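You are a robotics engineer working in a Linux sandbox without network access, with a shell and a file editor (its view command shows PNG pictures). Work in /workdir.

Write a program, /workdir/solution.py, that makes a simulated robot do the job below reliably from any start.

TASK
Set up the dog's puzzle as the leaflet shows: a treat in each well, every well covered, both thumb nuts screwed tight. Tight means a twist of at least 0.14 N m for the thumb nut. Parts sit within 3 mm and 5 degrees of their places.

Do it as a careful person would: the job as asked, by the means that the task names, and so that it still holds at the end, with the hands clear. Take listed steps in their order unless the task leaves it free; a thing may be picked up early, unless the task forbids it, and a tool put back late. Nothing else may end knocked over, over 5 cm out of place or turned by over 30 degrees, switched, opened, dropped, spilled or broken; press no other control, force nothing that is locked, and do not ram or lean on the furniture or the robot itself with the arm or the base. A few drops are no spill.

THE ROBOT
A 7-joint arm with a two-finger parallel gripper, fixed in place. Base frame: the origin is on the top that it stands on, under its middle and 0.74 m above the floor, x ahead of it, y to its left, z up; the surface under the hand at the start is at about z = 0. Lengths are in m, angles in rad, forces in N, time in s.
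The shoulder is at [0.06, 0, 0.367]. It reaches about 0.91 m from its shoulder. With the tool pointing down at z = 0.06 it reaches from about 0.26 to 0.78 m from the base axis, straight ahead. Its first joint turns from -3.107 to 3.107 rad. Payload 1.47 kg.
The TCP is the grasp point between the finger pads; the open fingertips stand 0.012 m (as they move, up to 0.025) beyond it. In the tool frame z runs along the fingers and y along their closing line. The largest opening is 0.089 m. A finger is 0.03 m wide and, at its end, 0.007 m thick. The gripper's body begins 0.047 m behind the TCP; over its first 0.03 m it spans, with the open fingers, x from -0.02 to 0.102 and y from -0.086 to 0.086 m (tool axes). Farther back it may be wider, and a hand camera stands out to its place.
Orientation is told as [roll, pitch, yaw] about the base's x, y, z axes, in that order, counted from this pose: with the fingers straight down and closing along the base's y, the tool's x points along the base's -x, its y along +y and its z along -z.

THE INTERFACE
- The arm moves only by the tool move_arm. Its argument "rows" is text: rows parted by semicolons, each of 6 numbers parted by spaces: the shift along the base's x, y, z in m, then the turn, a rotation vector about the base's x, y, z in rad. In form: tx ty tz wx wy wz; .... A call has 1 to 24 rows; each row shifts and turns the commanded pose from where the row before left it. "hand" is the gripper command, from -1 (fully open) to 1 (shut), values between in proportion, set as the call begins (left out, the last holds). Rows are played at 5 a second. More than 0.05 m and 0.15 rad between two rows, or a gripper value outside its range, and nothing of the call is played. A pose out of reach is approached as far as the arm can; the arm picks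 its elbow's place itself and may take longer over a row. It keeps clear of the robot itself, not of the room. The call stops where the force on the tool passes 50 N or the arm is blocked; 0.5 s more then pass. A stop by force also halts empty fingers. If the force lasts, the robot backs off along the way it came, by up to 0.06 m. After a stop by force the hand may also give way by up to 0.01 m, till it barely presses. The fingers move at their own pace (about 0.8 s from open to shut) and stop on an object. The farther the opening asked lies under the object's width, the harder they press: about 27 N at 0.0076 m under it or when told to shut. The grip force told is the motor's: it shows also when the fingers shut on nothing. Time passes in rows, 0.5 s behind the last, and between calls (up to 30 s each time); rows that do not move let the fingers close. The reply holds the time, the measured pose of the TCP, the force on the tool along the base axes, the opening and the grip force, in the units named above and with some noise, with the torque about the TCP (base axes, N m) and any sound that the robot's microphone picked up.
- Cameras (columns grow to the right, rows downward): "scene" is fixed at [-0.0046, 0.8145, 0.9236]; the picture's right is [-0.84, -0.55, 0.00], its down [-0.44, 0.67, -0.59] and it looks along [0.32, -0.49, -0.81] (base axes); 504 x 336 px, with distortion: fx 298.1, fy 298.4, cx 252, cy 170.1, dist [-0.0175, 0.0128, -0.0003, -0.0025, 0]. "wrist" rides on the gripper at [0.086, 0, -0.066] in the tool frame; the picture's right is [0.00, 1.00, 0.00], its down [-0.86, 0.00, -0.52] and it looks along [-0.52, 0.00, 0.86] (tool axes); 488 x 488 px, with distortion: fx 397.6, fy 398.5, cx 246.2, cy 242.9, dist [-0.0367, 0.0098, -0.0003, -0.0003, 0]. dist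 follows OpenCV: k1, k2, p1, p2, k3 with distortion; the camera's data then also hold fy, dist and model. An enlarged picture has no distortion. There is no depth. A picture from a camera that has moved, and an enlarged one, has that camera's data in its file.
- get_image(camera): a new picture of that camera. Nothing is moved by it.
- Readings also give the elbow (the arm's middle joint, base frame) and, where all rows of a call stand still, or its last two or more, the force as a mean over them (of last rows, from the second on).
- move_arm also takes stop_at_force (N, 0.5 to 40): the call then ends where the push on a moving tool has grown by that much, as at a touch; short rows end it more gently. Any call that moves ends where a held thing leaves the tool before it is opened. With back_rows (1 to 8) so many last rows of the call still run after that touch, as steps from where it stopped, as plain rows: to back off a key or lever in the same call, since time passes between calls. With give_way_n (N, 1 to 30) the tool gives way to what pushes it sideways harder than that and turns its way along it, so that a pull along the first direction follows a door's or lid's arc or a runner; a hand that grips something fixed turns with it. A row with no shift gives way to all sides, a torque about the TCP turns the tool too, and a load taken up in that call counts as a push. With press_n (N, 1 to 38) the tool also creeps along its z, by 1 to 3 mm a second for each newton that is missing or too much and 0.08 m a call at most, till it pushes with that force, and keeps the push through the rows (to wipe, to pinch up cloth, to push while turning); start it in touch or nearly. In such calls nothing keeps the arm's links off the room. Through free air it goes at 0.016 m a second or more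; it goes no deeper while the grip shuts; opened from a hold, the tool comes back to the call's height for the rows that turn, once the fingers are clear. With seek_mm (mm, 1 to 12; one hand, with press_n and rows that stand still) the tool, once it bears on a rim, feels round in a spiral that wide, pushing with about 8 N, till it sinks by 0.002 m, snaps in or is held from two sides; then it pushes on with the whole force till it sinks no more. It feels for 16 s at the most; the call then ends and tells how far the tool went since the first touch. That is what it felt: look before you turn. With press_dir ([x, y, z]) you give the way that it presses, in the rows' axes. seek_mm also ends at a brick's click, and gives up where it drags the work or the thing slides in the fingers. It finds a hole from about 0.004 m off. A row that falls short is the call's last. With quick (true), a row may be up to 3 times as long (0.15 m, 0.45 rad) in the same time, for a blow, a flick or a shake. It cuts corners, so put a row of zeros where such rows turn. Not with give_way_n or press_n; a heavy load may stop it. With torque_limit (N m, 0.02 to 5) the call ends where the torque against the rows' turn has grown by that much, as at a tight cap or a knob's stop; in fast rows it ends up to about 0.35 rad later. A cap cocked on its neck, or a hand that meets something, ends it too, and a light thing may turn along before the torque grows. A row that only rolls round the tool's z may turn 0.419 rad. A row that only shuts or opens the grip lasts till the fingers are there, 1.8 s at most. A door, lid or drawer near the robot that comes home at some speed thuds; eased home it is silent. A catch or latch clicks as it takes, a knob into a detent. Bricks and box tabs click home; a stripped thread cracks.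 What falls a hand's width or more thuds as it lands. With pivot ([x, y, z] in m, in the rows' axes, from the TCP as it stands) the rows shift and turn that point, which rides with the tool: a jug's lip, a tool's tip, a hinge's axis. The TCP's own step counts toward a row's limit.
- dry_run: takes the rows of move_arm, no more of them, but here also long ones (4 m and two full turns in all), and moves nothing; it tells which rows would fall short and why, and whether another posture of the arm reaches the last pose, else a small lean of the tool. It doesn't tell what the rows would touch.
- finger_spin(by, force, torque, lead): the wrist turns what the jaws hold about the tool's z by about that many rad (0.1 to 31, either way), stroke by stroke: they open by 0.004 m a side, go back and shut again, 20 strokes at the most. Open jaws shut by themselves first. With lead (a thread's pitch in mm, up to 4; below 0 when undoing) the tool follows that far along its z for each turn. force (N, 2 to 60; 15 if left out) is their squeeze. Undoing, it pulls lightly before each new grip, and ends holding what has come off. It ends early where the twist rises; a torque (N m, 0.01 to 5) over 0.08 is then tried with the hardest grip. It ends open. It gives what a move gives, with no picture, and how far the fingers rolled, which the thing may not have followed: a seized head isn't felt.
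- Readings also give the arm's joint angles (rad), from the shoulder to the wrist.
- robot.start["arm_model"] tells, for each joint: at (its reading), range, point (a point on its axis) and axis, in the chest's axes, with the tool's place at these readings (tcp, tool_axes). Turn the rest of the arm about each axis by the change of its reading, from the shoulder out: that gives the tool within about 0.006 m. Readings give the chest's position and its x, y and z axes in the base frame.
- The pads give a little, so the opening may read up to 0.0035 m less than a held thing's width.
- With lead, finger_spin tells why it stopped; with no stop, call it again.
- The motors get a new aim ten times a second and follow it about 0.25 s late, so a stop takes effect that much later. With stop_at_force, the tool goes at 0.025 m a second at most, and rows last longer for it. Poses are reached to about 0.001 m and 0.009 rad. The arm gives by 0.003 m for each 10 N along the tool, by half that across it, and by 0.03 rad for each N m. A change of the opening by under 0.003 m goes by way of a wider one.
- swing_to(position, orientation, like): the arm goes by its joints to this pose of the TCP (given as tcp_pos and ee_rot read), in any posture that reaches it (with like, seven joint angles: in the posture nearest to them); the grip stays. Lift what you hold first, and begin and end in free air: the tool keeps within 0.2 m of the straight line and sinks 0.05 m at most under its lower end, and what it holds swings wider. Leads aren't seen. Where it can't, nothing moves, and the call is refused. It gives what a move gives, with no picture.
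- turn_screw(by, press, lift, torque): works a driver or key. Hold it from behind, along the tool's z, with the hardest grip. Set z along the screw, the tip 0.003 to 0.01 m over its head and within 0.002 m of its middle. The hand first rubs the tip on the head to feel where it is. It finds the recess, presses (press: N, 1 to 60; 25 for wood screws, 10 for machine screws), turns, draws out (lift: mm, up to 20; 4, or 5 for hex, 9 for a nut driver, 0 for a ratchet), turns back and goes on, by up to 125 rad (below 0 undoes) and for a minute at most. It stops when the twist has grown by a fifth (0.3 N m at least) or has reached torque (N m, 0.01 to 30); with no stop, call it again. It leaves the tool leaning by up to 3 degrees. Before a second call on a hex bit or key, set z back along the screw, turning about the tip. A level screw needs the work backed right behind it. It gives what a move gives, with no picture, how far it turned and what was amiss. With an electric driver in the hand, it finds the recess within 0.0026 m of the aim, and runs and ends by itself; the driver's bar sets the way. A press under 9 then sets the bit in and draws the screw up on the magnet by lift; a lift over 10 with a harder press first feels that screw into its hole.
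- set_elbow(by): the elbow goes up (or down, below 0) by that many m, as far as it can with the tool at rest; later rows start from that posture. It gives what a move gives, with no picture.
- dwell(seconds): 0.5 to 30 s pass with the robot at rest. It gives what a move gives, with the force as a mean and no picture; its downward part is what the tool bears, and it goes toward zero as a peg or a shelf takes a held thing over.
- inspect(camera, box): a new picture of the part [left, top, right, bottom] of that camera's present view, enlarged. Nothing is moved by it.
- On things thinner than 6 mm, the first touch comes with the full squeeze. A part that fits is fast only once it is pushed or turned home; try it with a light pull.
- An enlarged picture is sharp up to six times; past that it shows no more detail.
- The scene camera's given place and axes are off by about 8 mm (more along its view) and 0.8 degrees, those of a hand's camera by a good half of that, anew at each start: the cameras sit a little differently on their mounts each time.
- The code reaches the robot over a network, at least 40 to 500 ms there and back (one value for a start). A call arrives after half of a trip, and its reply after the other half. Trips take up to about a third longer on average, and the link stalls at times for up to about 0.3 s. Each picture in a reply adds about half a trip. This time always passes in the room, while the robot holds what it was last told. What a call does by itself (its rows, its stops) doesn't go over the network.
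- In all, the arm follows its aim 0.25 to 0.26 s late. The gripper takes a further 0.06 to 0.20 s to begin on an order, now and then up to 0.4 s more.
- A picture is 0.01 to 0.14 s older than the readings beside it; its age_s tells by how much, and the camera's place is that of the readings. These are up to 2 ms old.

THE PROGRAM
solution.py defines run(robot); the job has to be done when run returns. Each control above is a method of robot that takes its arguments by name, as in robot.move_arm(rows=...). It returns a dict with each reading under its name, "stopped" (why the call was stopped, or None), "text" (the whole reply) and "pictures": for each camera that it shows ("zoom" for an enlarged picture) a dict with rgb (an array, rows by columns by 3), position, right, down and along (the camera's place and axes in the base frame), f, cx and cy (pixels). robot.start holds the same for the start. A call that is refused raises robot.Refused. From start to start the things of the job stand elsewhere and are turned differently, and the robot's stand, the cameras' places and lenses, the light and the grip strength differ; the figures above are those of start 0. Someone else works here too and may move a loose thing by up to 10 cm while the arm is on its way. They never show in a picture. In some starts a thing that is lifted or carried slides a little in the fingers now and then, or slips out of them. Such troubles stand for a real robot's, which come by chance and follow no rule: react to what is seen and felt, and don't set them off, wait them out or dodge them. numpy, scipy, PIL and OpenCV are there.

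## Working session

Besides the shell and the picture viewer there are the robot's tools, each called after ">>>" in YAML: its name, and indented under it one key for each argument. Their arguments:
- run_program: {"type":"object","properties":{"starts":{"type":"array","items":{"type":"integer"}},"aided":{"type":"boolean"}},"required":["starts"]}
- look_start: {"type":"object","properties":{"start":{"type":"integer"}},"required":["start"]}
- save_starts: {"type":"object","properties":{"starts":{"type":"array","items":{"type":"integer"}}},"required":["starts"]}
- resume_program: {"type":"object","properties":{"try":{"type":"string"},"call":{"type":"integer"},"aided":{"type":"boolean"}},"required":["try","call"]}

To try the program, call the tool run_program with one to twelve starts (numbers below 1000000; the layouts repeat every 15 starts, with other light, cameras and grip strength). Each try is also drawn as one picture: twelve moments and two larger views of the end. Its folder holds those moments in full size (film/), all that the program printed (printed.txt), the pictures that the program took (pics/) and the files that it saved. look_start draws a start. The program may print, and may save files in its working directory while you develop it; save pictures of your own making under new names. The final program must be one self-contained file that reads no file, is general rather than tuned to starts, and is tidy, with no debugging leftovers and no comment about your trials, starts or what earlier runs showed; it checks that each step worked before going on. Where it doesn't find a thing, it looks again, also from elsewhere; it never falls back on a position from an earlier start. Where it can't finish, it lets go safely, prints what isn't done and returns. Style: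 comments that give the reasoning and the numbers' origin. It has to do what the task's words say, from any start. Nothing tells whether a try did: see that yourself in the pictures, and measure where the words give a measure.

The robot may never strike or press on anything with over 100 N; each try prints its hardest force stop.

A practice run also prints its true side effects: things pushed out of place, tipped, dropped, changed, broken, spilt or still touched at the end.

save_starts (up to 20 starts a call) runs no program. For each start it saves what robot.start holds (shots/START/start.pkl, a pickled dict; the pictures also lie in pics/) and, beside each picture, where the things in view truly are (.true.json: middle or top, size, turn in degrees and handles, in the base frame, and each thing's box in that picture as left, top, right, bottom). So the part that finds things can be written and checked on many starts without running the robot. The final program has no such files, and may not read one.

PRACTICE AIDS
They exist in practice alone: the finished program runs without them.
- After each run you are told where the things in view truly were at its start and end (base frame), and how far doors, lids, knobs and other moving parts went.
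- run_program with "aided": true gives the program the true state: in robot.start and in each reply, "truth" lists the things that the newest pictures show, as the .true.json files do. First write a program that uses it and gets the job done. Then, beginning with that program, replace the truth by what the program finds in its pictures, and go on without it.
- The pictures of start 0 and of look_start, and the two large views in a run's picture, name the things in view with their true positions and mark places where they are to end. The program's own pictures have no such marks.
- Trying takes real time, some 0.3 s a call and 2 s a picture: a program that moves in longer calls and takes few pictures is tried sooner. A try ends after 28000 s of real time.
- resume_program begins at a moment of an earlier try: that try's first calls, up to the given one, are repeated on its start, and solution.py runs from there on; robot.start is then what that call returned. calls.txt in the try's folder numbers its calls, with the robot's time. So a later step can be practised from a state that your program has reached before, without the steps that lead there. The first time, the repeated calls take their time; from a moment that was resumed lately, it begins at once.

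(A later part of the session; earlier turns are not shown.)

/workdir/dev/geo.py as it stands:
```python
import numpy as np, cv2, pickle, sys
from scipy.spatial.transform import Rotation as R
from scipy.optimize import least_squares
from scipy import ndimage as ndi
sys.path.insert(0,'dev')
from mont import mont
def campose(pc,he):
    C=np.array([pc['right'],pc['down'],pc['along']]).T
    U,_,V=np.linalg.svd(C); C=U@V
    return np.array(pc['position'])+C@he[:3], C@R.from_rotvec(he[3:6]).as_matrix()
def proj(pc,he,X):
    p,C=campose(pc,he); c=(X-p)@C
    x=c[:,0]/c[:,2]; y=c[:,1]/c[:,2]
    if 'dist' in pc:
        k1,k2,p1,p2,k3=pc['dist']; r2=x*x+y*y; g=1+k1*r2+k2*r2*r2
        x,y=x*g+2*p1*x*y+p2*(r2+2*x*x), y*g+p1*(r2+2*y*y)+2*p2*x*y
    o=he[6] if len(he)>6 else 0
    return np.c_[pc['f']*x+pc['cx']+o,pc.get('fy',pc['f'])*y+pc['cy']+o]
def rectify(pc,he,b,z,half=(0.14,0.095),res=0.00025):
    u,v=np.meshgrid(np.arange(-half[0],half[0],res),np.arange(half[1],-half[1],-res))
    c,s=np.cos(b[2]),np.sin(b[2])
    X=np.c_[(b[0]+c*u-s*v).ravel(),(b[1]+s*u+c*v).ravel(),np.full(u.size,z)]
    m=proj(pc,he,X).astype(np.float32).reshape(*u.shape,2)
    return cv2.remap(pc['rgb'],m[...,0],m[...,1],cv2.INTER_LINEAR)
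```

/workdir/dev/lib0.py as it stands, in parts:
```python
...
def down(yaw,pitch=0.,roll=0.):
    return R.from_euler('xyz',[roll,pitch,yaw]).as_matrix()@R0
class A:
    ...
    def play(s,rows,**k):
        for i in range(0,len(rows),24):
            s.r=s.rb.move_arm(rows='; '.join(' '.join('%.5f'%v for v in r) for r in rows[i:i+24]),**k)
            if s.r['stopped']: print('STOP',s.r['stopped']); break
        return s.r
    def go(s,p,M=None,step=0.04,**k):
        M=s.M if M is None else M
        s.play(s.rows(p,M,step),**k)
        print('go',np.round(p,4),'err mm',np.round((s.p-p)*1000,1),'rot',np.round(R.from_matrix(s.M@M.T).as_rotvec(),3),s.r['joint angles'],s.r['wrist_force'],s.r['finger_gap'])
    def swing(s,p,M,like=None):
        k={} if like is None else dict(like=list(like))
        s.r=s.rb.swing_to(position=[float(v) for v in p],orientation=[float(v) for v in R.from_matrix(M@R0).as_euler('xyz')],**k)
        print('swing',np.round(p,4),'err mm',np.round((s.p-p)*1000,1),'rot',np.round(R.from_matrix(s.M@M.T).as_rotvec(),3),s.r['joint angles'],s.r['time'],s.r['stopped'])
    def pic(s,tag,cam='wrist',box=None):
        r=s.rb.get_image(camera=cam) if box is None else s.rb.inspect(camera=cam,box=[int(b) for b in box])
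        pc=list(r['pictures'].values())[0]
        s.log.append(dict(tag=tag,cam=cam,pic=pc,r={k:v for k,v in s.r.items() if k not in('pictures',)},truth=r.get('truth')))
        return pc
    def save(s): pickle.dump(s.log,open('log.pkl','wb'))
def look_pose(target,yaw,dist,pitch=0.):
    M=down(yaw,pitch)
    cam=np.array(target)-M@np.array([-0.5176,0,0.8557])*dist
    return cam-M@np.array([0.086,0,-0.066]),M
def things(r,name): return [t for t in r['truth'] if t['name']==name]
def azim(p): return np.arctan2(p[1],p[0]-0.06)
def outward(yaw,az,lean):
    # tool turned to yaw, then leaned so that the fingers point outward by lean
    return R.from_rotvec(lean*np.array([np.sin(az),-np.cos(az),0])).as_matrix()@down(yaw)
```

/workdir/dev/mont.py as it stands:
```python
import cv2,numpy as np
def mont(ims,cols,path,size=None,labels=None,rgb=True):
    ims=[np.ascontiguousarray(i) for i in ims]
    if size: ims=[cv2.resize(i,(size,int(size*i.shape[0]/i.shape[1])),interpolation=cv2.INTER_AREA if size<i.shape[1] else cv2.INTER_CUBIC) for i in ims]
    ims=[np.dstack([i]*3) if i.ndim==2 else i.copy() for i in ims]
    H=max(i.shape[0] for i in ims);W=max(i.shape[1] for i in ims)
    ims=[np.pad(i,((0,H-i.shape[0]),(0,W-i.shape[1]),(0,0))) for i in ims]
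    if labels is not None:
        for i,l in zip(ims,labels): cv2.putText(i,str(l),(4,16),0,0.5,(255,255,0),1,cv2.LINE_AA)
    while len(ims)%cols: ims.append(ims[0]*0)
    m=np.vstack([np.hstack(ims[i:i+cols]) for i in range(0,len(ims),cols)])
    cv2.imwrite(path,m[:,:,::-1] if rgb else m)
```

```bash
cd /workdir; head -26 runs/006_start8/printed.txt | cut -c1-170; python3 -c "
import sys; sys.path.insert(0,'dev')
from mont import *; import pickle
L=pickle.load(open('runs/006_start8/log.pkl','rb'))
mont([l['pic']['rgb'] for l in L if l['tag'] in('hand','plate')]+[l['pic']['rgb'][160:] for l in L if l['tag'] in('fing',)][1:],3,'my/a.png')
"
```

```text
swing [ 0.2  -0.45  0.2 ] err mm [-0.2 -0.6  0.4] rot [-0. -0. -0.] [-0.424, 0.284, -0.867, 2.199, 0.312, 0.778, 0.93] 2.2 None
hand -1 1.4s [ 0.3 -0.1  0.2] [-0.2  -2.82 -5.63] 0.0887 0.0 [-0.03, 0.03, -0.11] [-0.7, 0.9, -0.2]
hand 0 2.5s [ 0.4 -0.5  0. ] [-0.19 -2.82  3.37] 0.0439 0.1 [-0.05, 0.0, 0.05] [-0.1, -0.3, 1.4]
hand 0.4 2.0s [ 0.3 -0.5 -0.1] [-0.19 -2.82  1.37] 0.0273 0.1 [0.17, 0.11, 0.18] [-0.6, -0.2, -1.0]
hand 1 2.2s [ 0.3 -0.5 -0.1] [-1.51 -1.32  1.37] 0.0 21.9 [-0.01, -0.2, -0.22] [-0.1, 0.6, -0.9]
turn 3.7s [ 0.2  0.5 -0.2] [-1.32  1.5   6.37] 0.0 21.2 None [-1.3, 0.3, -0.1]
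[0.1, 0, -0.1] 1.7s [-0.  -0.7 -1.9] [-1.13  4.33  2.38] 0.0 21.2 None [0.3, -0.5, -0.4]
   dwell [ 0.4  0.3 -1.7] [-1.32  1.5   4.37] 0.0 21.4 [-0.06, -0.05, -0.13] [0.6, 1.0, 0.2]
[0.001, 0, 0] 0.8s [-0.  -0.5 -0.6] [-1.32  1.5   4.37] 0.0 21.9 None [0.4, 1.3, -0.3]
   dwell [-0.  -0.5 -0.7] [-1.32  1.5   4.37] 0.0 21.6 [0.06, 0.0, -0.06] [0.1, 1.1, 0.2]
[0.001, 0, 0] 0.8s [-0.2  0.3 -2. ] [-1.32  1.5   4.37] 0.0 21.5 None [0.1, 0.1, 0.2]
   dwell [-0.3  0.3 -1.9] [-1.32  1.5   4.37] 0.0 21.6 [0.18, -0.02, -0.09] [-1.0, 0.5, 0.4]
[-0.001, 0, 0] 0.9s [-0.1 -0.4 -0.9] [-1.32  1.5   4.37] 0.0 21.5 None [0.2, 0.2, 0.2]
   dwell [-0.  -0.3 -1. ] [-1.32  1.5   4.37] 0.0 21.1 [0.28, -0.07, 0.04] [0.2, -0.4, -0.2]
[0, 0.0005, 0] 0.8s [ 0.3  0.6 -0.8] [-1.32  1.5   4.37] 0.0 21.8 None [-0.5, -0.2, 0.3]
   dwell [ 0.2  0.6 -0.8] [-1.32  1.5   4.37] 0.0 21.6 [-0.06, 0.11, -0.16] [0.8, 0.4, 1.2]
[0, 0.0005, 0] 0.8s [ 0.4  1.4 -0.8] [-1.32  1.5   4.37] 0.0 21.6 None [-0.4, -0.8, -0.3]
   dwell [ 0.2  1.4 -1. ] [-1.32  1.5   4.37] 0.0 21.4 [-0.18, -0.03, -0.14] [0.5, -0.4, -0.4]
[0, 0, -0.01] 0.9s [ 0.9  1.3 -0.3] [-1.32  1.51  2.37] 0.0 21.4 None [0.6, -0.2, -0.3]
   dwell [ 0.7  1.4 -0.4] [-0.66  0.75  4.37] 0.0 21.6 [-0.04, 0.14, 0.06] [-0.1, 0.2, 0.9]
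[0, 0, 0.01] 0.8s [ 0.5  0.2 -0.1] [-0.66  0.75  4.37] 0.0 21.2 None [-0.2, -0.1, 0.2]
   dwell [ 0.3  0.1 -0.4] [-0.66  0.75  4.37] 0.0 22.0 [0.11, 0.09, 0.0] [-0.4, -0.1, 0.5]
go [ 0.34 -0.5   0.04] err mm [ 0.9  1.  -1.4] rot [ 0.    0.   -0.01] [-0.674, 0.883, -0.419, 1.737, 0.552, 0.644, -0.134] [0.6, -0.4, 0.4] 0.0888
STOP stopped in row 14: the force on the tool changed by as much as was asked; the commanded pose now lies on the row's line, as far along as the tool got
touch -1 0.0888 0.0123 [0.3, -0.1, 2.2] [ 0.34 -0.5   0.01] 0.0123 [-0.14, 0.08, 0.56]
  up 0.0272
```

View /workdir/my/a.png

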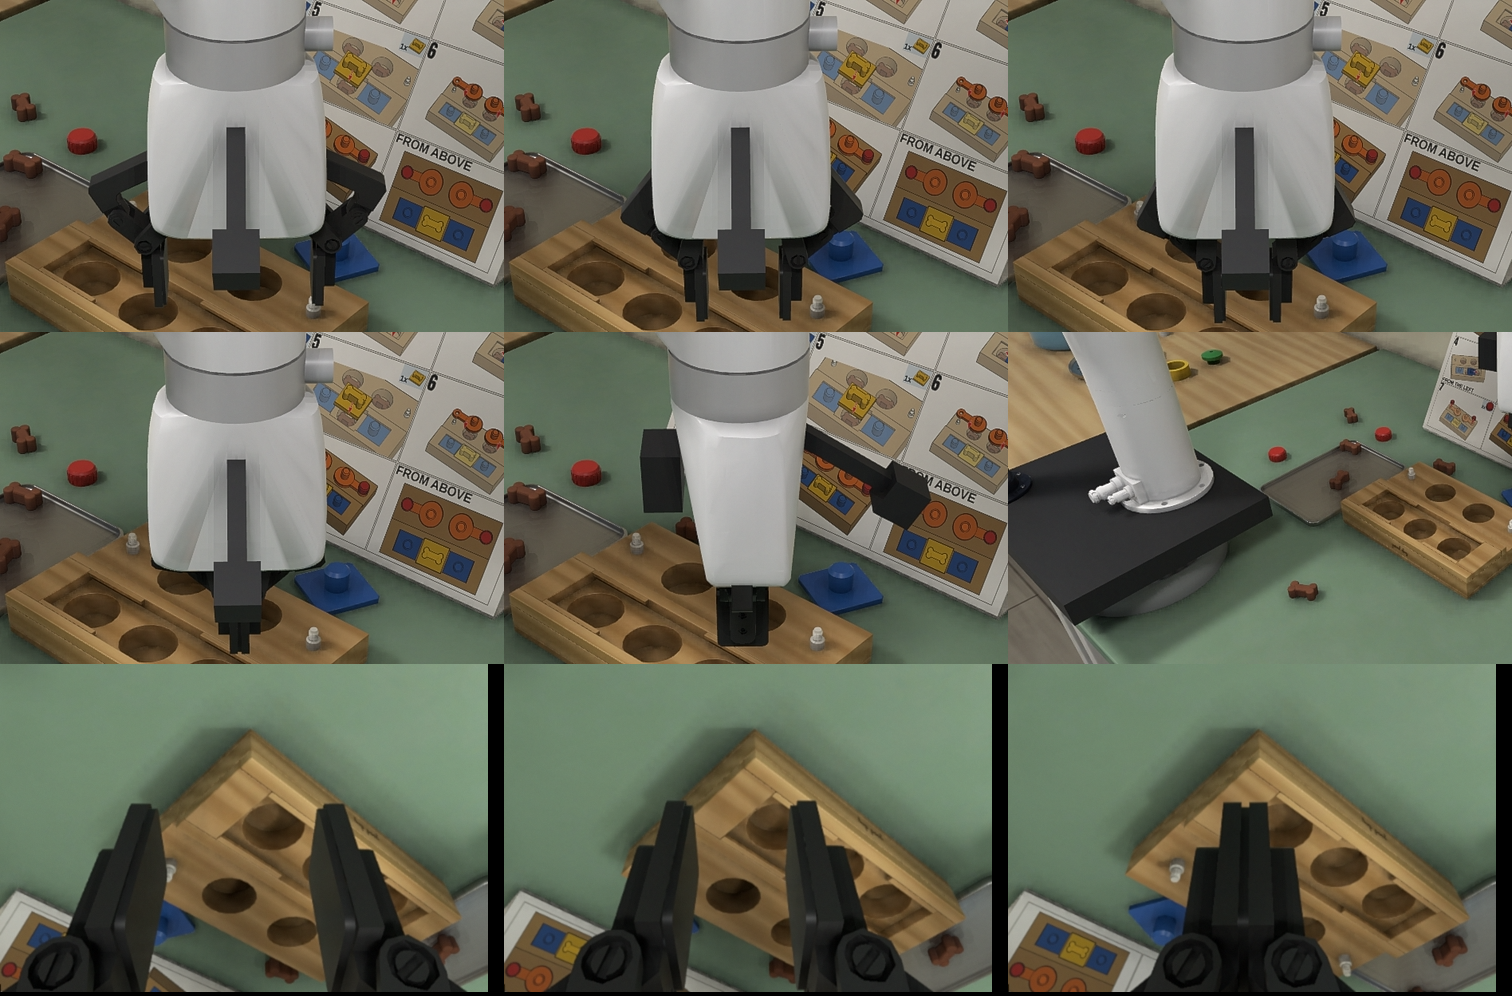

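```bash
cd /workdir; cat > dev/e3.py <<'EOF'
def run(robot):
    a=A(robot); np.set_printoptions(precision=1,suppress=True,linewidth=200)
    p=np.array([0.32,-0.3,0.2]); az=azim(p)
    M=down(az+np.pi); a.swing(p,M,like=[az,0,0,2,0,1,0])
    cp,cM=p.copy(),M.copy()
    def mv(d,n=1,zero=0,**k):
        nonlocal cp,cM
        d=np.array(d,float)/1000
        t=a.r['time']; a.play([np.r_[d,0,0,0]/n]*n+[np.zeros(6)]*zero,**k); cp=cp+d
        print(d*1000,n,zero,k,'%.1fs'%(a.r['time']-t),(a.p-cp)*1000,R.from_matrix(a.M@cM.T).as_rotvec()*1000,a.r['joint angles'])
    for i in range(3): mv([0,0,0])
    for i in range(6): mv([0,0,-0.1])
    for i in range(6): mv([0,0,-1])
    for i in range(4): mv([0,0,-5])
    for i in range(4): mv([0,0,-5],5)
    for i in range(4): mv([0,0,-5],5,3)
    for i in range(4): mv([0,0,-5],5,stop_at_force=5)
    for i in range(3): mv([0,0,5]); mv([0,0,-5])
    for i in range(6): mv([0.3,0,0])
    for i in range(3): mv([0,0,-2],give_way_n=3)
    for i in range(3): mv([0,0,0],2,press_n=3)
    for h in (0,0.3,0.5): mv([0,0,0],1,hand=h)
EOF
cat dev/lib0.py dev/e3.py > solution.py
```

```text
(no output)
```

>>> run_program:
  starts: [8]

```text
start 8: the program ran to its end; ended at 60 s after 53 calls; force stops 0; side effects: none; picture: runs/007_start8/film.png
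truly, at the start (base frame, m): puzzle board middle [0.325, -0.278, 0.025], turned -91.0 degrees; bone treat middle [0.304, -0.065, 0.012], turned -159.0 degrees; bone treat middle [0.103, -0.228, 0.008], turned 119.0 degrees; bone treat middle [0.466, 0.096, 0.008], turned -117.0 degrees; bone treat middle [0.385, 0.001, 0.012], turned -78.0 degrees; bone treat middle [0.452, -0.168, 0.008], turned -78.0 degrees; puzzle slider middle [0.473, -0.327, 0.014], turned 63.0 degrees; swing cover middle [0.063, -0.491, 0.015], turned -2.0 degrees; puzzle slider middle [0.231, -0.592, 0.014], turned 176.0 degrees; swing cover middle [0.426, -0.639, 0.015], turned -18.0 degrees; bone block middle [0.574, -0.532, 0.016], turned 5.0 degrees; thumb nut middle [0.459, -0.005, 0.008], turned 162.0 degrees; thumb nut middle [0.288, 0.088, 0.008], turned -5.0 degrees; dog puzzle leaflet middle [0.624, -0.25, 0.133], turned -90.0 degrees; treat tray middle [0.305, -0.05, 0.005], turned -90.0 degrees
truly, at the end (base frame, m): puzzle board middle [0.325, -0.278, 0.025], turned -91.0 degrees; bone treat middle [0.304, -0.065, 0.012], turned -159.0 degrees; bone treat middle [0.103, -0.228, 0.008], turned 119.0 degrees; bone treat middle [0.466, 0.096, 0.008], turned -117.0 degrees; bone treat middle [0.385, 0.001, 0.012], turned -78.0 degrees; puzzle slider middle [0.473, -0.327, 0.014], turned 63.0 degrees; swing cover middle [0.063, -0.491, 0.015], turned -2.0 degrees; puzzle slider middle [0.231, -0.592, 0.014], turned 176.0 degrees; swing cover middle [0.426, -0.639, 0.015], turned -18.0 degrees; bone block middle [0.574, -0.532, 0.016], turned 5.0 degrees; thumb nut middle [0.459, -0.005, 0.008], turned 162.0 degrees; thumb nut middle [0.288, 0.088, 0.008], turned -5.0 degrees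; treat tray middle [0.305, -0.05, 0.005], turned -90.0 degrees; dog puzzle leaflet middle [0.624, -0.25, 0.133], turned -90.0 degrees
rce': 5} 1.6s [-0.3  0.3  0.5] [ 3.   2.6 -1.9] [-0.86, 0.209, 0.003, 2.517, -0.003, 0.419, 0.005]
[0. 0. 5.] 1 0 {} 0.9s [ 0.2 -0.2  0.3] [ 1.5  1.3 -1.9] [-0.86, 0.194, 0.003, 2.515, -0.003, 0.435, 0.005]
[ 0.  0. -5.] 1 0 {} 0.8s [ 0.5 -0.7  0.4] [ 3.   2.6 -1.9] [-0.859, 0.211, 0.003, 2.513, -0.003, 0.421, 0.005]
[0. 0. 5.] 1 0 {} 0.9s [-0.1  0.1  0.3] [ 1.5  1.3 -1.9] [-0.859, 0.194, 0.002, 2.517, -0.002, 0.433, 0.005]
[ 0.  0. -5.] 1 0 {} 0.8s [ 0.1 -0.1  0. ] [ 3.   2.6 -1.9] [-0.859, 0.211, 0.002, 2.515, -0.002, 0.419, 0.005]
[0. 0. 5.] 1 0 {} 0.8s [-0.9  0.8 -0.1] [ 1.5  1.3 -1.9] [-0.857, 0.192, 0.002, 2.52, -0.002, 0.429, 0.005]
[ 0.  0. -5.] 1 0 {} 0.9s [-0.1  0.1  0.4] [ 1.5  1.3 -1.9] [-0.857, 0.209, 0.0, 2.517, -0.002, 0.419, 0.003]
[0.3 0.  0. ] 1 0 {} 0.8s [-0.1 -0.4  0. ] [ 3.   2.6 -1.9] [-0.857, 0.211, 0.0, 2.513, -0.002, 0.419, 0.003]
[0.3 0.  0. ] 1 0 {} 0.9s [-0.3 -0.4  0.1] [ 1.5  1.3 -1.9] [-0.857, 0.211, 0.0, 2.513, -0.002, 0.419, 0.003]
[0.3 0.  0. ] 1 0 {} 0.8s [-0.6 -0.5 -0.9] [ 3.   2.6 -1.9] [-0.857, 0.215, 0.0, 2.513, -0.002, 0.415, 0.003]
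[0.3 0.  0. ] 1 0 {} 0.8s [-0.   0.1 -0.8] [ 1.5  1.3 -1.9] [-0.855, 0.215, 0.002, 2.513, -0.002, 0.415, 0.007]
[0.3 0.  0. ] 1 0 {} 0.9s [ 0.5 -0.6 -0.1] [ 1.5  1.3 -1.9] [-0.855, 0.215, 0.002, 2.51, -0.002, 0.419, 0.007]
[0.3 0.  0. ] 1 0 {} 0.8s [-0.6  0.2  0. ] [ 1.5  1.3 -1.9] [-0.855, 0.213, 0.002, 2.513, -0.002, 0.419, 0.007]
[ 0.  0. -2.] 1 0 {'give_way_n': 3} 0.8s [-0.7  0.1 -0.1] [ 1.5  1.3 -1.9] [-0.855, 0.218, 0.0, 2.513, -0.002, 0.412, 0.007]
[ 0.  0. -2.] 1 0 {'give_way_n': 3} 0.9s [-0.5  0.   0.1] [ 1.5  1.3 -1.9] [-0.855, 0.225, 0.0, 2.513, -0.002, 0.405, 0.007]
[ 0.  0. -2.] 1 0 {'give_way_n': 3} 0.8s [-0.8  0.  -0.1] [ 1.5  1.3 -1.9] [-0.853, 0.232, 0.0, 2.512, -0.002, 0.4, 0.007]
[0. 0. 0.] 2 0 {'press_n': 3} 1.1s [-0.5  0.1 -2.8] [ 3.   2.6 -1.9] [-0.853, 0.241, 0.0, 2.512, -0.002, 0.393, 0.007]
[0. 0. 0.] 2 0 {'press_n': 3} 1.0s [-0.5  0.  -5. ] [ 3.   2.6 -1.9] [-0.853, 0.248, 0.0, 2.51, -0.002, 0.386, 0.007]
[0. 0. 0.] 2 0 {'press_n': 3} 1.0s [-0.4 -0.3 -7.7] [ 1.5  1.3 -1.9] [-0.853, 0.257, 0.0, 2.51, -0.002, 0.377, 0.007]
[0. 0. 0.] 1 0 {'hand': 0} 1.5s [-0.5 -0.2 -7.8] [ 1.5  1.3 -1.9] [-0.853, 0.257, 0.0, 2.51, -0.002, 0.377, 0.007]
[0. 0. 0.] 1 0 {'hand': 0.3} 1.0s [-0.5 -0.2 -7.9] [ 1.5  1.3 -1.9] [-0.853, 0.257, 0.0, 2.51, -0.002, 0.377, 0.007]
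[0. 0. 0.] 1 0 {'hand': 0.5} 1.1s [-0.5 -0.2 -7.9] [ 1.5  1.3 -1.9] [-0.853, 0.257, 0.0, 2.51, -0.002, 0.375, 0.007]
```

```bash
cd /workdir; cat runs/007_start8/printed.txt | head -42
```

```text
swing [ 0.3 -0.3  0.2] err mm [0.2 0.  0. ] rot [0. 0. 0.] [-0.873, -0.03, 0.016, 2.48, 0.0, 0.695, 0.002] 3.2 None
[0. 0. 0.] 1 0 {} 0.8s [ 0.2 -0.2  0.2] [ 1.5  1.3 -1.9] [-0.873, -0.03, 0.017, 2.48, 0.0, 0.695, 0.003]
[0. 0. 0.] 1 0 {} 0.8s [ 0.2 -0.2  0.2] [ 1.5  1.3 -1.9] [-0.873, -0.03, 0.016, 2.48, 0.0, 0.695, 0.003]
[0. 0. 0.] 1 0 {} 0.9s [ 0.1 -0.2  0.2] [ 1.5  1.3 -1.9] [-0.873, -0.03, 0.016, 2.48, 0.0, 0.695, 0.003]
[ 0.   0.  -0.1] 1 0 {} 0.8s [ 0.2 -0.1  0.3] [ 1.5  1.3 -1.9] [-0.873, -0.03, 0.017, 2.48, 0.0, 0.695, 0.003]
[ 0.   0.  -0.1] 1 0 {} 0.8s [ 0.2 -0.2 -0.7] [ 1.5  1.3 -1.9] [-0.873, -0.028, 0.016, 2.48, 0.0, 0.691, 0.003]
[ 0.   0.  -0.1] 1 0 {} 0.9s [-0.7  0.5 -0.8] [ 1.5  1.3 -1.9] [-0.873, -0.031, 0.016, 2.485, 0.0, 0.689, 0.003]
[ 0.   0.  -0.1] 1 0 {} 0.8s [-0.7  0.5 -0.6] [ 1.5  1.3 -1.9] [-0.873, -0.031, 0.016, 2.484, 0.0, 0.689, 0.003]
[ 0.   0.  -0.1] 1 0 {} 0.9s [-0.7  0.5 -0.6] [ 1.5  1.3 -1.9] [-0.873, -0.031, 0.016, 2.484, 0.0, 0.689, 0.003]
[ 0.   0.  -0.1] 1 0 {} 0.8s [-0.7  0.5 -0.5] [ 1.5  1.3 -1.9] [-0.873, -0.031, 0.016, 2.484, 0.0, 0.689, 0.003]
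[ 0.  0. -1.] 1 0 {} 0.9s [-0.4  0.7 -0.3] [ 1.5  1.3 -1.9] [-0.873, -0.028, 0.016, 2.485, 0.0, 0.686, 0.003]
[ 0.  0. -1.] 1 0 {} 0.8s [ 0.2  1.3 -0.5] [ 1.5  1.3 -1.9] [-0.871, -0.026, 0.017, 2.485, 0.0, 0.684, 0.005]
[ 0.  0. -1.] 1 0 {} 0.8s [ 0.4  1.1 -0.7] [ 1.5  1.3 -1.9] [-0.871, -0.023, 0.017, 2.487, 0.0, 0.681, 0.005]
[ 0.  0. -1.] 1 0 {} 0.9s [ 0.7  0.6 -0.7] [ 3.   2.6 -1.9] [-0.871, -0.017, 0.017, 2.485, 0.0, 0.677, 0.005]
[ 0.  0. -1.] 1 0 {} 0.8s [0.7 0.6 0.4] [ 1.5  1.3 -1.9] [-0.871, -0.017, 0.017, 2.485, 0.0, 0.677, 0.005]
[ 0.  0. -1.] 1 0 {} 0.8s [0.8 0.5 0.1] [ 3.   2.6 -1.9] [-0.871, -0.016, 0.017, 2.485, 0.0, 0.674, 0.005]
[ 0.  0. -5.] 1 0 {} 0.9s [0.5 0.9 0.3] [ 3.   2.6 -1.9] [-0.871, -0.003, 0.016, 2.491, -0.002, 0.658, 0.005]
[ 0.  0. -5.] 1 0 {} 0.8s [0.7 0.5 0.8] [ 3.   2.6 -1.9] [-0.869, 0.009, 0.016, 2.492, -0.002, 0.642, 0.007]
[ 0.  0. -5.] 1 0 {} 0.8s [-0.5  0.4  0.2] [ 3.   2.6 -1.9] [-0.871, 0.021, 0.014, 2.499, -0.002, 0.625, 0.003]
[ 0.  0. -5.] 1 0 {} 0.9s [ 0.3 -0.4  0.1] [ 3.   2.6 -1.9] [-0.869, 0.037, 0.012, 2.499, -0.002, 0.609, 0.003]
[ 0.  0. -5.] 5 0 {} 1.6s [0.9 0.  0.2] [ 1.5  1.3 -1.9] [-0.867, 0.051, 0.012, 2.501, -0.002, 0.593, 0.005]
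[ 0.  0. -5.] 5 0 {} 1.7s [ 0.3  0.4 -0.2] [ 3.   2.6 -1.9] [-0.867, 0.063, 0.012, 2.506, -0.002, 0.576, 0.005]
[ 0.  0. -5.] 5 0 {} 1.6s [-0.2  0.9  0.3] [ 1.5  1.3 -1.9] [-0.867, 0.073, 0.01, 2.512, -0.003, 0.56, 0.005]
[ 0.  0. -5.] 5 0 {} 1.6s [0.  0.4 1. ] [ 3.   2.6 -1.9] [-0.866, 0.087, 0.01, 2.51, -0.003, 0.546, 0.005]
[ 0.  0. -5.] 5 3 {} 2.3s [-0.3  0.1 -0. ] [ 1.5  1.3 -1.9] [-0.866, 0.105, 0.009, 2.513, -0.003, 0.527, 0.005]
[ 0.  0. -5.] 5 3 {} 2.2s [ 0.3 -0.7  0.8] [ 1.5  1.3 -1.9] [-0.866, 0.119, 0.009, 2.512, -0.003, 0.515, 0.005]
[ 0.  0. -5.] 5 3 {} 2.3s [-0.4  0.1 -0. ] [ 1.5  1.3 -1.9] [-0.866, 0.133, 0.007, 2.515, -0.003, 0.496, 0.005]
[ 0.  0. -5.] 5 3 {} 2.2s [ 0.5  0.  -0.7] [ 1.5  1.3 -1.9] [-0.864, 0.152, 0.007, 2.515, -0.003, 0.478, 0.007]
[ 0.  0. -5.] 5 0 {'stop_at_force': 5} 1.6s [-0.1 -0.5 -0.3] [ 1.5  1.3 -1.9] [-0.864, 0.166, 0.005, 2.515, -0.003, 0.464, 0.005]
[ 0.  0. -5.] 5 0 {'stop_at_force': 5} 1.7s [-0.3  0.2  0.3] [ 3.   2.6 -1.9] [-0.862, 0.178, 0.005, 2.517, -0.003, 0.449, 0.005]
[ 0.  0. -5.] 5 0 {'stop_at_force': 5} 1.6s [0.1 0.  0.5] [ 1.5  1.3 -1.9] [-0.862, 0.194, 0.005, 2.517, -0.003, 0.433, 0.005]
[ 0.  0. -5.] 5 0 {'stop_at_force': 5} 1.6s [-0.3  0.3  0.5] [ 3.   2.6 -1.9] [-0.86, 0.209, 0.003, 2.517, -0.003, 0.419, 0.005]
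[0. 0. 5.] 1 0 {} 0.9s [ 0.2 -0.2  0.3] [ 1.5  1.3 -1.9] [-0.86, 0.194, 0.003, 2.515, -0.003, 0.435, 0.005]
[ 0.  0. -5.] 1 0 {} 0.8s [ 0.5 -0.7  0.4] [ 3.   2.6 -1.9] [-0.859, 0.211, 0.003, 2.513, -0.003, 0.421, 0.005]
[0. 0. 5.] 1 0 {} 0.9s [-0.1  0.1  0.3] [ 1.5  1.3 -1.9] [-0.859, 0.194, 0.002, 2.517, -0.002, 0.433, 0.005]
[ 0.  0. -5.] 1 0 {} 0.8s [ 0.1 -0.1  0. ] [ 3.   2.6 -1.9] [-0.859, 0.211, 0.002, 2.515, -0.002, 0.419, 0.005]
[0. 0. 5.] 1 0 {} 0.8s [-0.9  0.8 -0.1] [ 1.5  1.3 -1.9] [-0.857, 0.192, 0.002, 2.52, -0.002, 0.429, 0.005]
[ 0.  0. -5.] 1 0 {} 0.9s [-0.1  0.1  0.4] [ 1.5  1.3 -1.9] [-0.857, 0.209, 0.0, 2.517, -0.002, 0.419, 0.003]
[0.3 0.  0. ] 1 0 {} 0.8s [-0.1 -0.4  0. ] [ 3.   2.6 -1.9] [-0.857, 0.211, 0.0, 2.513, -0.002, 0.419, 0.003]
[0.3 0.  0. ] 1 0 {} 0.9s [-0.3 -0.4  0.1] [ 1.5  1.3 -1.9] [-0.857, 0.211, 0.0, 2.513, -0.002, 0.419, 0.003]
[0.3 0.  0. ] 1 0 {} 0.8s [-0.6 -0.5 -0.9] [ 3.   2.6 -1.9] [-0.857, 0.215, 0.0, 2.513, -0.002, 0.415, 0.003]
[0.3 0.  0. ] 1 0 {} 0.8s [-0.   0.1 -0.8] [ 1.5  1.3 -1.9] [-0.855, 0.215, 0.002, 2.513, -0.002, 0.415, 0.007]
```

```bash
cd /workdir; cat > dev/e4.py <<'EOF'
def run(robot):
    a=A(robot); T=robot.start
    b=np.array(things(a.r,'puzzle board')[0]['centre']); b[2]=0.045
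    az=azim(b)
    p,M=look_pose(b,az+np.pi,0.33)
    a.swing(p,M,like=[az,0,0,2,0,1,0])
    def shot(name,c,w):
        pc=robot.start['pictures']['wrist']
        q=np.array([[0,1,0],[-0.8557,0,-0.5176],[-0.5176,0,0.8557]])@(a.M.T@(c-a.p)-[0.086,0,-0.066])
        u,v=246+398*q[0]/q[2],243+398*q[1]/q[2]; w=max(41,w*398/q[2])
        a.pic(name,'wrist',[u-w,v-w,u+w,v+w]); a.log[-1]['c']=c
    Q=R.from_euler('z',140.8,degrees=True).as_matrix()
    stud=b*[1,1,0]+Q@[-0.105,0.042,0.041]
    for dy,pitch in ((0,0),(0,-0.6),(-1.2,-0.6),(-1.2,0.3)):
        p,M=look_pose(stud,az+np.pi+dy,0.22,pitch); a.go(p,M); shot('stud',stud,0.015)
    a.go(np.array([0.45,-0.25,0.2]),down(az+np.pi))
    for name,i,w in (('puzzle slider',1,0.05),('swing cover',1,0.065),('bone block',0,0.052)):
        c=np.array(things(T,name)[i]['centre']); az=azim(c)
        for dy,lean in ((0,0.5),(1.5,0.5),(-1.0,0.5),(-2.2,0.45),(-2.2,0.2) if name!='bone block' else (0,0.9)):
            M=outward(az+np.pi+dy,az,lean)
            cam=c-M@np.array([-0.5176,0,0.8557])*0.22
            p=cam-M@np.array([0.086,0,-0.066]); p[2]=max(p[2],0.1)
            a.go(p,M); shot(name,c,w)
        a.go(np.array([0.5,-0.25,0.2]),down(az+np.pi))
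    a.save()
EOF
cat dev/lib0.py dev/e4.py > solution.py
```

```text
(no output)
```

>>> run_program:
  starts: [1]
  aided: true

```text
start 1: the program ran to its end; ended at 76 s after 43 calls; force stops 0; side effects: none; picture: runs/008_start1/film.png
truly, at the start (base frame, m): puzzle board middle [0.333, -0.163, 0.025], turned 141.0 degrees; bone treat middle [0.38, 0.111, 0.008], turned 154.0 degrees; bone treat middle [0.239, 0.201, 0.012], turned 124.0 degrees; bone treat middle [0.185, 0.284, 0.008], turned 175.0 degrees; bone treat middle [0.537, 0.022, 0.008], turned 175.0 degrees; bone treat middle [0.474, -0.019, 0.008], turned 96.0 degrees; puzzle slider middle [0.645, -0.361, 0.014], turned -60.0 degrees; swing cover middle [0.598, -0.504, 0.015], turned -161.0 degrees; puzzle slider middle [0.547, -0.261, 0.014], turned 32.0 degrees; swing cover middle [0.639, -0.186, 0.015], turned 148.0 degrees; bone block middle [0.774, -0.293, 0.016], turned 70.0 degrees; thumb nut middle [0.465, 0.068, 0.008], turned -168.0 degrees; thumb nut middle [0.352, 0.249, 0.008], turned 124.0 degrees; dog puzzle leaflet middle [0.644, 0.137, 0.133], turned -45.0 degrees; treat tray middle [0.222, 0.12, 0.005], turned -43.0 degrees
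truly, at the end (base frame, m): puzzle board middle [0.333, -0.163, 0.025], turned 141.0 degrees; bone treat middle [0.38, 0.111, 0.008], turned 154.0 degrees; bone treat middle [0.239, 0.201, 0.012], turned 124.0 degrees; bone treat middle [0.185, 0.284, 0.008], turned 175.0 degrees; bone treat middle [0.474, -0.019, 0.008], turned 96.0 degrees; puzzle slider middle [0.645, -0.361, 0.014], turned -60.0 degrees; swing cover middle [0.598, -0.504, 0.015], turned -161.0 degrees; puzzle slider middle [0.547, -0.261, 0.014], turned 32.0 degrees; swing cover middle [0.639, -0.186, 0.015], turned 148.0 degrees; bone block middle [0.774, -0.293, 0.016], turned 70.0 degrees; thumb nut middle [0.465, 0.068, 0.008], turned -168.0 degrees; dog puzzle leaflet middle [0.644, 0.137, 0.133], turned -45.0 degrees
4] [-0.6, 0.0, 0.0] 0.0889
go [ 0.4959 -0.2602  0.1285] err mm [ 0.3  0.2 -0.4] rot [ 0.002 -0.003  0.001] [-0.792, 0.412, 0.374, 2.449, 0.634, -0.25, 0.349] [0.1, 0.4, -0.1] 0.0889
go [ 0.4765 -0.2488  0.1169] err mm [-0.9 -0.   1.1] rot [ 0.003  0.004 -0.001] [-0.827, 0.429, 0.485, 2.388, 1.21, -0.241, 1.018] [-0.5, -0.4, 0.4] 0.0889
go [ 0.5008 -0.2618  0.1306] err mm [-0.1  0.2 -0.3] rot [-0.004  0.    -0.003] [-0.113, 0.412, -0.389, 2.248, 0.445, 0.337, 1.827] [-0.7, -0.8, 1.0] 0.0889
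go [ 0.5  -0.25  0.2 ] err mm [ 0.7  0.3 -1.1] rot [-0.004  0.002 -0.001] [-0.421, 0.29, -0.098, 2.068, 0.033, 0.787, -0.045] [-0.5, -0.4, 0.0] 0.0889
go [ 0.6065 -0.1756  0.1357] err mm [ 0.2 -1.4  0.2] rot [0.001 0.004 0.002] [-0.311, 0.489, 0.01, 2.246, 0.084, -0.089, -0.079] [-1.7, 0.1, -0.8] 0.0889
go [ 0.5933 -0.1421  0.1232] err mm [-0.1  0.5 -0.5] rot [ 0.005 -0.001 -0.002] [-0.182, 0.494, -0.182, 2.286, -0.616, -0.162, -0.873] [-0.5, 0.6, 0.4] 0.0889
go [ 0.5886 -0.1944  0.1295] err mm [ 1.   1.4 -0.4] rot [-0.003 -0.003  0.004] [-0.382, 0.494, 0.119, 2.258, 0.522, -0.129, 0.478] [-0.6, 0.1, -0.4] 0.0889
go [ 0.5674 -0.1867  0.1179] err mm [ 0.1 -0.4 -0.5] rot [ 0.002  0.001 -0.005] [-0.18, 0.49, -0.031, 2.222, 1.075, -0.035, 1.229] [-0.4, -0.4, -0.2] 0.0889
go [ 0.5937 -0.1951  0.1316] err mm [-0.4  0.9  0.1] rot [-0.003 -0.002  0.001] [0.188, 0.59, -0.543, 2.009, 0.628, 0.485, 1.721] [0.5, 0.3, 0.0] 0.0889
go [ 0.5  -0.25  0.2 ] err mm [ 0.  -1.7 -0.4] rot [-0.003  0.003  0.003] [-0.23, 0.302, -0.302, 2.063, 0.119, 0.794, -0.295] [0.7, -0.2, 0.1] 0.0889
go [ 0.7424 -0.28    0.1367] err mm [-0.5  0.3  0. ] rot [ 0.002  0.006 -0.   ] [-0.253, 0.897, -0.155, 1.48, 0.314, 0.288, -0.211] [-1.6, 0.1, -0.2] 0.0889
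go [ 0.7319 -0.2457  0.1242] err mm [1.  0.1 0.9] rot [0.005 0.001 0.003] [-0.431, 0.853, 0.08, 1.597, -0.26, 0.202, -1.264] [-0.3, -0.1, -0.4] 0.0889
go [ 0.7231 -0.2975  0.1305] err mm [-0.1 -0.1  0.6] rot [ 0.005  0.007 -0.002] [-0.15, 0.908, -0.311, 1.504, 0.668, 0.318, 0.513] [-0.2, 1.2, -0.7] 0.0889
go [ 0.7026 -0.2881  0.1189] err mm [-0.3 -1.  -0.1] rot [-0.005  0.003 -0.002] [0.021, 0.939, -0.518, 1.55, 0.944, 0.405, 1.557] [0.3, 1.0, -0.1] 0.0889
go [ 0.7014 -0.2632  0.1138] err mm [-0.6 -0.3  0.3] rot [-0.     0.006  0.003] [-0.335, 0.913, -0.087, 1.883, -0.08, -0.55, 0.12] [0.5, -0.3, 0.0] 0.0889
go [ 0.5  -0.25  0.2 ] err mm [-0.5  1.6  1.3] rot [-0.    -0.005 -0.   ] [-0.75, 0.284, 0.246, 2.077, -0.093, 0.785, -0.059] [0.4, -0.4, -0.2] 0.0889
```

>>> save_starts:
  starts: [15,16,17,18,19,20,21,22,23,24,25,26,27,28,29,30,31,32,33,34]

```text
shots/15: start.pkl, pics/000_scene.true.json, pics/000_wrist.true.json
shots/16: start.pkl, pics/000_scene.true.json, pics/000_wrist.true.json
shots/17: start.pkl, pics/000_scene.true.json, pics/000_wrist.true.json
shots/18: start.pkl, pics/000_scene.true.json, pics/000_wrist.true.json
shots/19: start.pkl, pics/000_scene.true.json, pics/000_wrist.true.json
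shots/20: start.pkl, pics/000_scene.true.json, pics/000_wrist.true.json
shots/21: start.pkl, pics/000_scene.true.json, pics/000_wrist.true.json
shots/22: start.pkl, pics/000_scene.true.json, pics/000_wrist.true.json
shots/23: start.pkl, pics/000_scene.true.json, pics/000_wrist.true.json
shots/24: start.pkl, pics/000_scene.true.json, pics/000_wrist.true.json
shots/25: start.pkl, pics/000_scene.true.json, pics/000_wrist.true.json
shots/26: start.pkl, pics/000_scene.true.json, pics/000_wrist.true.json
shots/27: start.pkl, pics/000_scene.true.json, pics/000_wrist.true.json
shots/28: start.pkl, pics/000_scene.true.json, pics/000_wrist.true.json
shots/29: start.pkl, pics/000_scene.true.json, pics/000_wrist.true.json
shots/30: start.pkl, pics/000_scene.true.json, pics/000_wrist.true.json
shots/31: start.pkl, pics/000_scene.true.json, pics/000_wrist.true.json
shots/32: start.pkl, pics/000_scene.true.json, pics/000_wrist.true.json
shots/33: start.pkl, pics/000_scene.true.json, pics/000_wrist.true.json
shots/34: start.pkl, pics/000_scene.true.json, pics/000_wrist.true.json
```

```bash
cd /workdir; python3 -c "
import sys,glob; sys.path.insert(0,'dev')
from mont import *; import pickle
L=pickle.load(open(sorted(glob.glob('runs/*/log.pkl'))[-1],'rb'))
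mont([l['pic']['rgb'] for l in L],5,'my/a.png',size=300)
"
```

```text
(no output)
```

View /workdir/my/a.png

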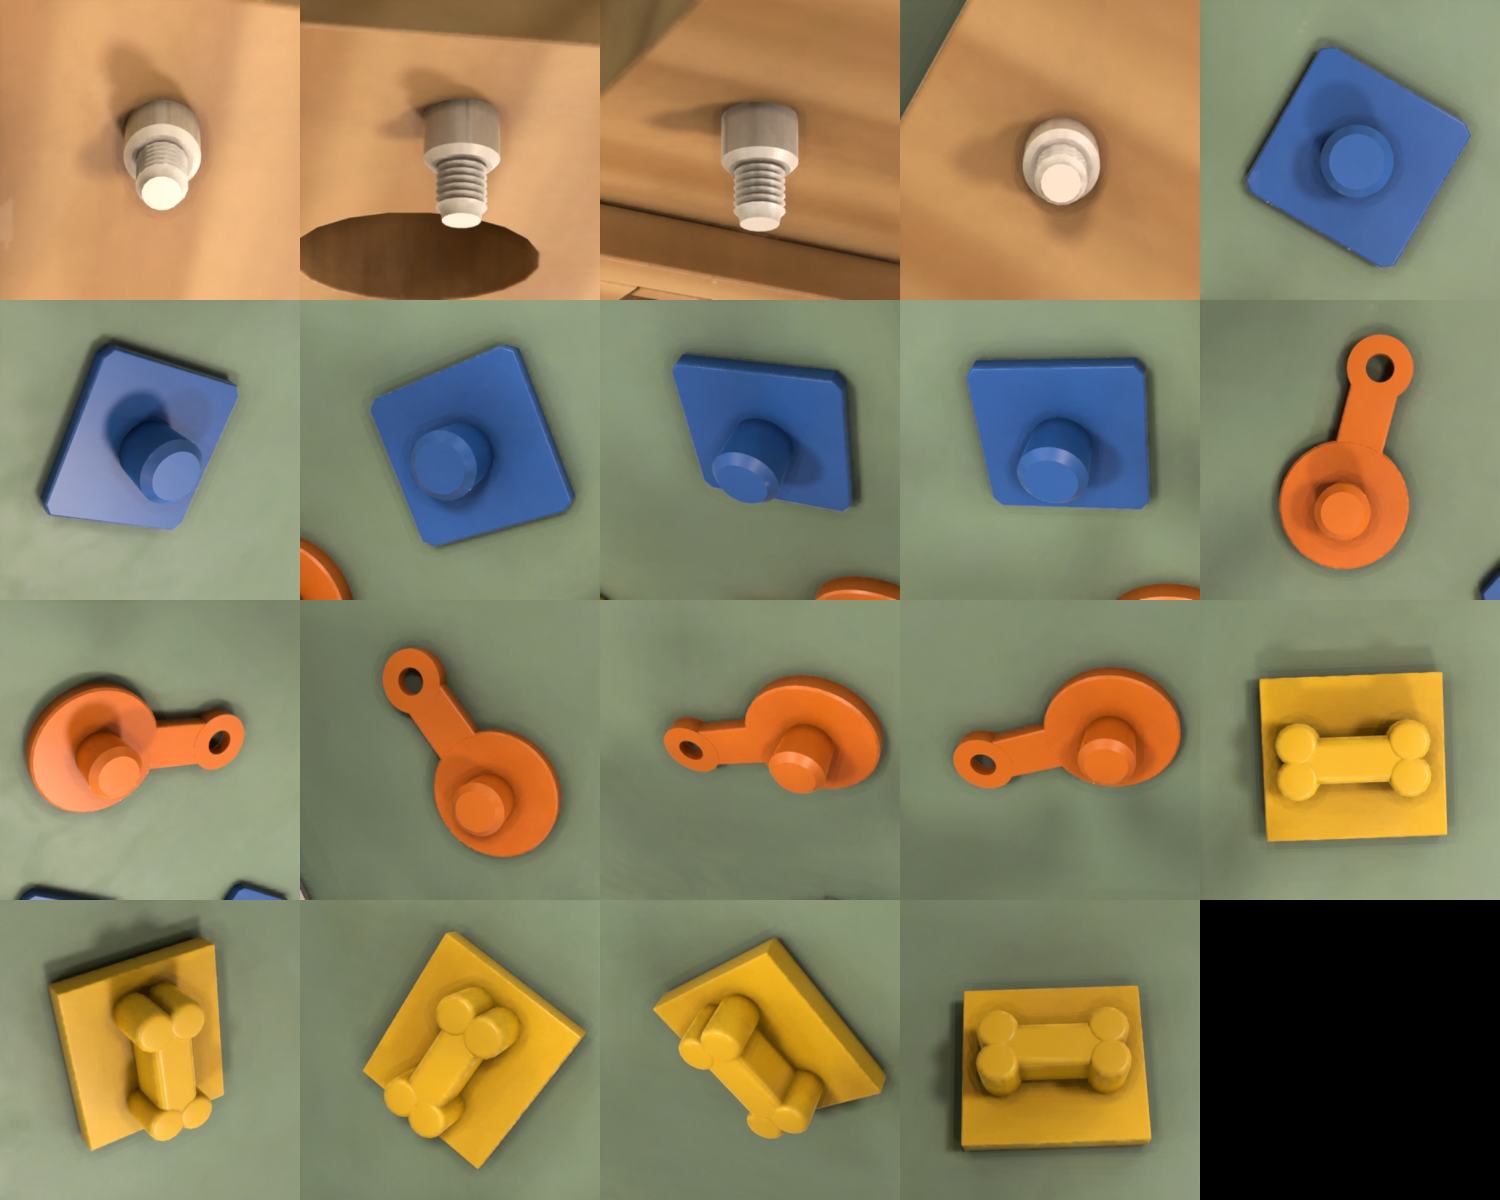

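```bash
cd /workdir; cat > dev/ba_parts.py <<'EOF'
from geo import *
he=np.load('my/he1.npy')
L=pickle.load(open('runs/008_start1/log.pkl','rb')); L0=pickle.load(open('runs/005_start1/log.pkl','rb'))
def ring(r,z,x=0,y=0,n=36):
    t=np.linspace(0,2*np.pi,n,endpoint=False); return np.c_[x+r*np.cos(t),y+r*np.sin(t),np.full(n,z)]
def rect(a,b,z,c=0,x=0):
    if c==0: return np.array([[x+i*a,j*b,z] for i in(-1,1) for j in(-1,1)])
    return np.array([[x+i*(a-p),j*(b-q),z] for i in(-1,1) for j in(-1,1) for p,q in((c,0),(0,c))])
V=np.vstack
def knob(g): return V([ring(g['rk'],g['t']),ring(g['rk'],g['h']-g['ck']),ring(g['rk']-g['ck'],g['h'])])
def bone(g,z0): return [V([rect(g['bx'],g['bw'],z0),rect(g['bx'],g['bw'],g['h']-1),rect(g['bx'],g['bw']-1,g['h'])])]+[V([ring(g['br'],z0,i*g['bx'],j*g['by']),ring(g['br'],g['h']-1,i*g['bx'],j*g['by']),ring(g['br']-1,g['h'],i*g['bx'],j*g['by'])]) for i in(-1,1) for j in(-1,1)]
S={'puzzle slider':(dict(a=31,b=30,c=3,t=5,rk=11,ck=2.5,h=27),lambda g:[V([rect(g['a'],g['b'],0,g['c']),rect(g['a'],g['b'],g['t'],g['c'])]),knob(g)],(547,-261,32)),
'swing cover':(dict(r=30,t=6,d=65,rr=15,w=10,rk=11,ck=2.5,h=29),lambda g:[V([ring(g['r'],0),ring(g['r'],g['t'])]),V([ring(g['rr'],0,g['d']),ring(g['rr'],g['t'],g['d'])]),V([rect(30,g['w'],0,x=35),rect(30,g['w'],g['t'],x=35)]),knob(g)],(639+25*np.cos(np.radians(148)),-186+25*np.sin(np.radians(148)),148-180)),
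'bone block':(dict(a=33,b=30,t=9,h=31,bx=18,by=6,br=6.5,bw=7),lambda g:[V([rect(g['a'],g['b'],0),rect(g['a'],g['b'],g['t'])])]+bone(g,g['t']),(774,-293,70)),
'bone treat':(dict(h=16,bx=13.5,by=5,br=5.5,bw=6),lambda g:bone(g,0),(380,111,154)),
'thumb nut':(dict(r=15,h=16,c=2),lambda g:[V([ring(g['r'],0),ring(g['r'],g['h']-g['c']),ring(g['r']-g['c'],g['h'])])],(352,249,0)),
'stud':(dict(r=6,z1=38,z2=39.5,rt=4,z3=48,z4=49.5,r4=3),lambda g:[V([ring(g['r'],31.3),ring(g['r'],g['z1']),ring(g['rt'],g['z2'])]),V([ring(g['rt'],g['z2']),ring(g['rt'],g['z3']),ring(g['r4'],g['z4'])])],(334+105*np.cos(np.radians(-39.23))+42*np.cos(np.radians(230.77)),-163.6+105*np.sin(np.radians(-39.23))+42*np.sin(np.radians(230.77)),0))}
ims=[]
for name,(g0,build,pose) in S.items():
    P=[l['pic'] for l in (L if name not in('bone treat','thumb nut') else L0) if l['tag']==name]
    keys=list(g0); x0=np.r_[pose,0,[g0[k] for k in keys]].astype(float)
    def solids(x):
        Q=R.from_euler('z',x[2],degrees=True).as_matrix(); return [(s@Q.T+[x[0],x[1],x[3]])/1000 for s in build(dict(zip(keys,x[4:])))]
    ch=[]
    for p in P:
        f=ndi.gaussian_filter(p['rgb'].astype(float),(1,1,0)); ch.append(f/(f.sum(2,keepdims=True)+20))
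    x=x0.copy()
    for rad in (14,10,6,4,3,3):
        obs=[]
        for pc,im in zip(P,ch):
            ss=solids(x); uv=[proj(pc,he,s) for s in ss]; off=np.cumsum([0]+[len(s) for s in ss]); H=[cv2.convexHull(u.astype(np.float32),returnPoints=False).ravel() for u in uv]
            rows=[]
            for k,(u,h) in enumerate(zip(uv,H)):
                for i,j in zip(h,np.roll(h,-1)):
                    d=u[j]-u[i]; l=np.linalg.norm(d); m=int(l/6)+1
                    if l<1: continue
                    for t in (np.arange(m)+.5)/m:
                        q=u[i]+t*d
                        if any(cv2.pointPolygonTest(uv[o][H[o]].astype(np.float32),tuple(q),True)>-3 for o in range(len(ss)) if o!=k): continue
                        rows.append((off[k]+i,off[k]+j,t,*q,d[1]/l,-d[0]/l))
            r=np.array(rows); a=r[:,3:5]; n=r[:,5:7]
            s=np.arange(-rad-1,rad+1.01,0.25); q=a[:,None]+s[None,:,None]*n[:,None]
            v=np.stack([ndi.map_coordinates(im[...,c],[q[...,1],q[...,0]],order=1,mode='nearest') for c in range(3)],-1)
            d=np.linalg.norm(v[:,8:]-v[:,:-8],axis=2); k=d.argmax(1); ok=(k>0)&(k<d.shape[1]-1)
            obs.append((r[ok],(a+s[k+4][:,None]*n)[ok]))
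        def res(x):
            X=V(solids(x)); out=[]
            for pc,(r,o) in zip(P,obs):
                u=proj(pc,he,X); i,j=r[:,0].astype(int),r[:,1].astype(int)
                out.append(((u[i]+r[:,2:3]*(u[j]-u[i])-o)*r[:,5:7]).sum(1))
            return np.r_[np.concatenate(out),(x-x0)*0.5]
        s=least_squares(res,x,loss='cauchy',f_scale=max(.5,rad/5)); x=s.x
    print(name,np.round(x[:4],2),{k:round(float(v),2) for k,v in zip(keys,x[4:])},np.median(abs(s.fun)).round(2))
    for pc in (P[0],P[2] if name!='puzzle slider' else P[3]):
        im=pc['rgb'].copy()
        for p in proj(pc,he,V(solids(x))): cv2.circle(im,tuple((p*16).astype(int).tolist()),16,(0,255,255),-1,cv2.LINE_AA,4)
        ims.append(im)
mont(ims,4,'my/a.png',size=380)
EOF
python3 dev/ba_parts.py
```

```text
puzzle slider [ 5.4786e+02 -2.6139e+02  3.1720e+01  1.5000e-01] {'a': 31.26, 'b': 30.07, 'c': 3.91, 't': 4.04, 'rk': 9.61, 'ck': 1.03, 'h': 26.22} 0.48
swing cover [ 6.1894e+02 -1.7276e+02 -3.2010e+01 -1.1000e-01] {'r': 30.13, 't': 6.83, 'd': 65.3, 'rr': 15.36, 'w': 11.02, 'rk': 11.16, 'ck': 2.68, 'h': 29.07} 0.69
bone block [ 775.66 -292.75   69.96    1.61] {'a': 33.57, 'b': 30.13, 't': 7.72, 'h': 28.77, 'bx': 19.4, 'by': 5.96, 'br': 6.58, 'bw': 7.0} 0.49
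bone treat [3.8059e+02 1.1046e+02 1.5344e+02 2.2000e-01] {'h': 14.39, 'bx': 13.22, 'by': 4.81, 'br': 5.7, 'bw': 5.65} 0.73
thumb nut [352.65 248.22  -1.82  -0.87] {'r': 15.14, 'h': 16.9, 'c': 3.87} 0.76
stud [ 3.8898e+02 -2.6249e+02 -7.8700e+00  3.4000e-01] {'r': 6.07, 'z1': 38.76, 'z2': 41.05, 'rt': 3.95, 'z3': 46.82, 'z4': 49.23, 'r4': 2.88} 0.65
```

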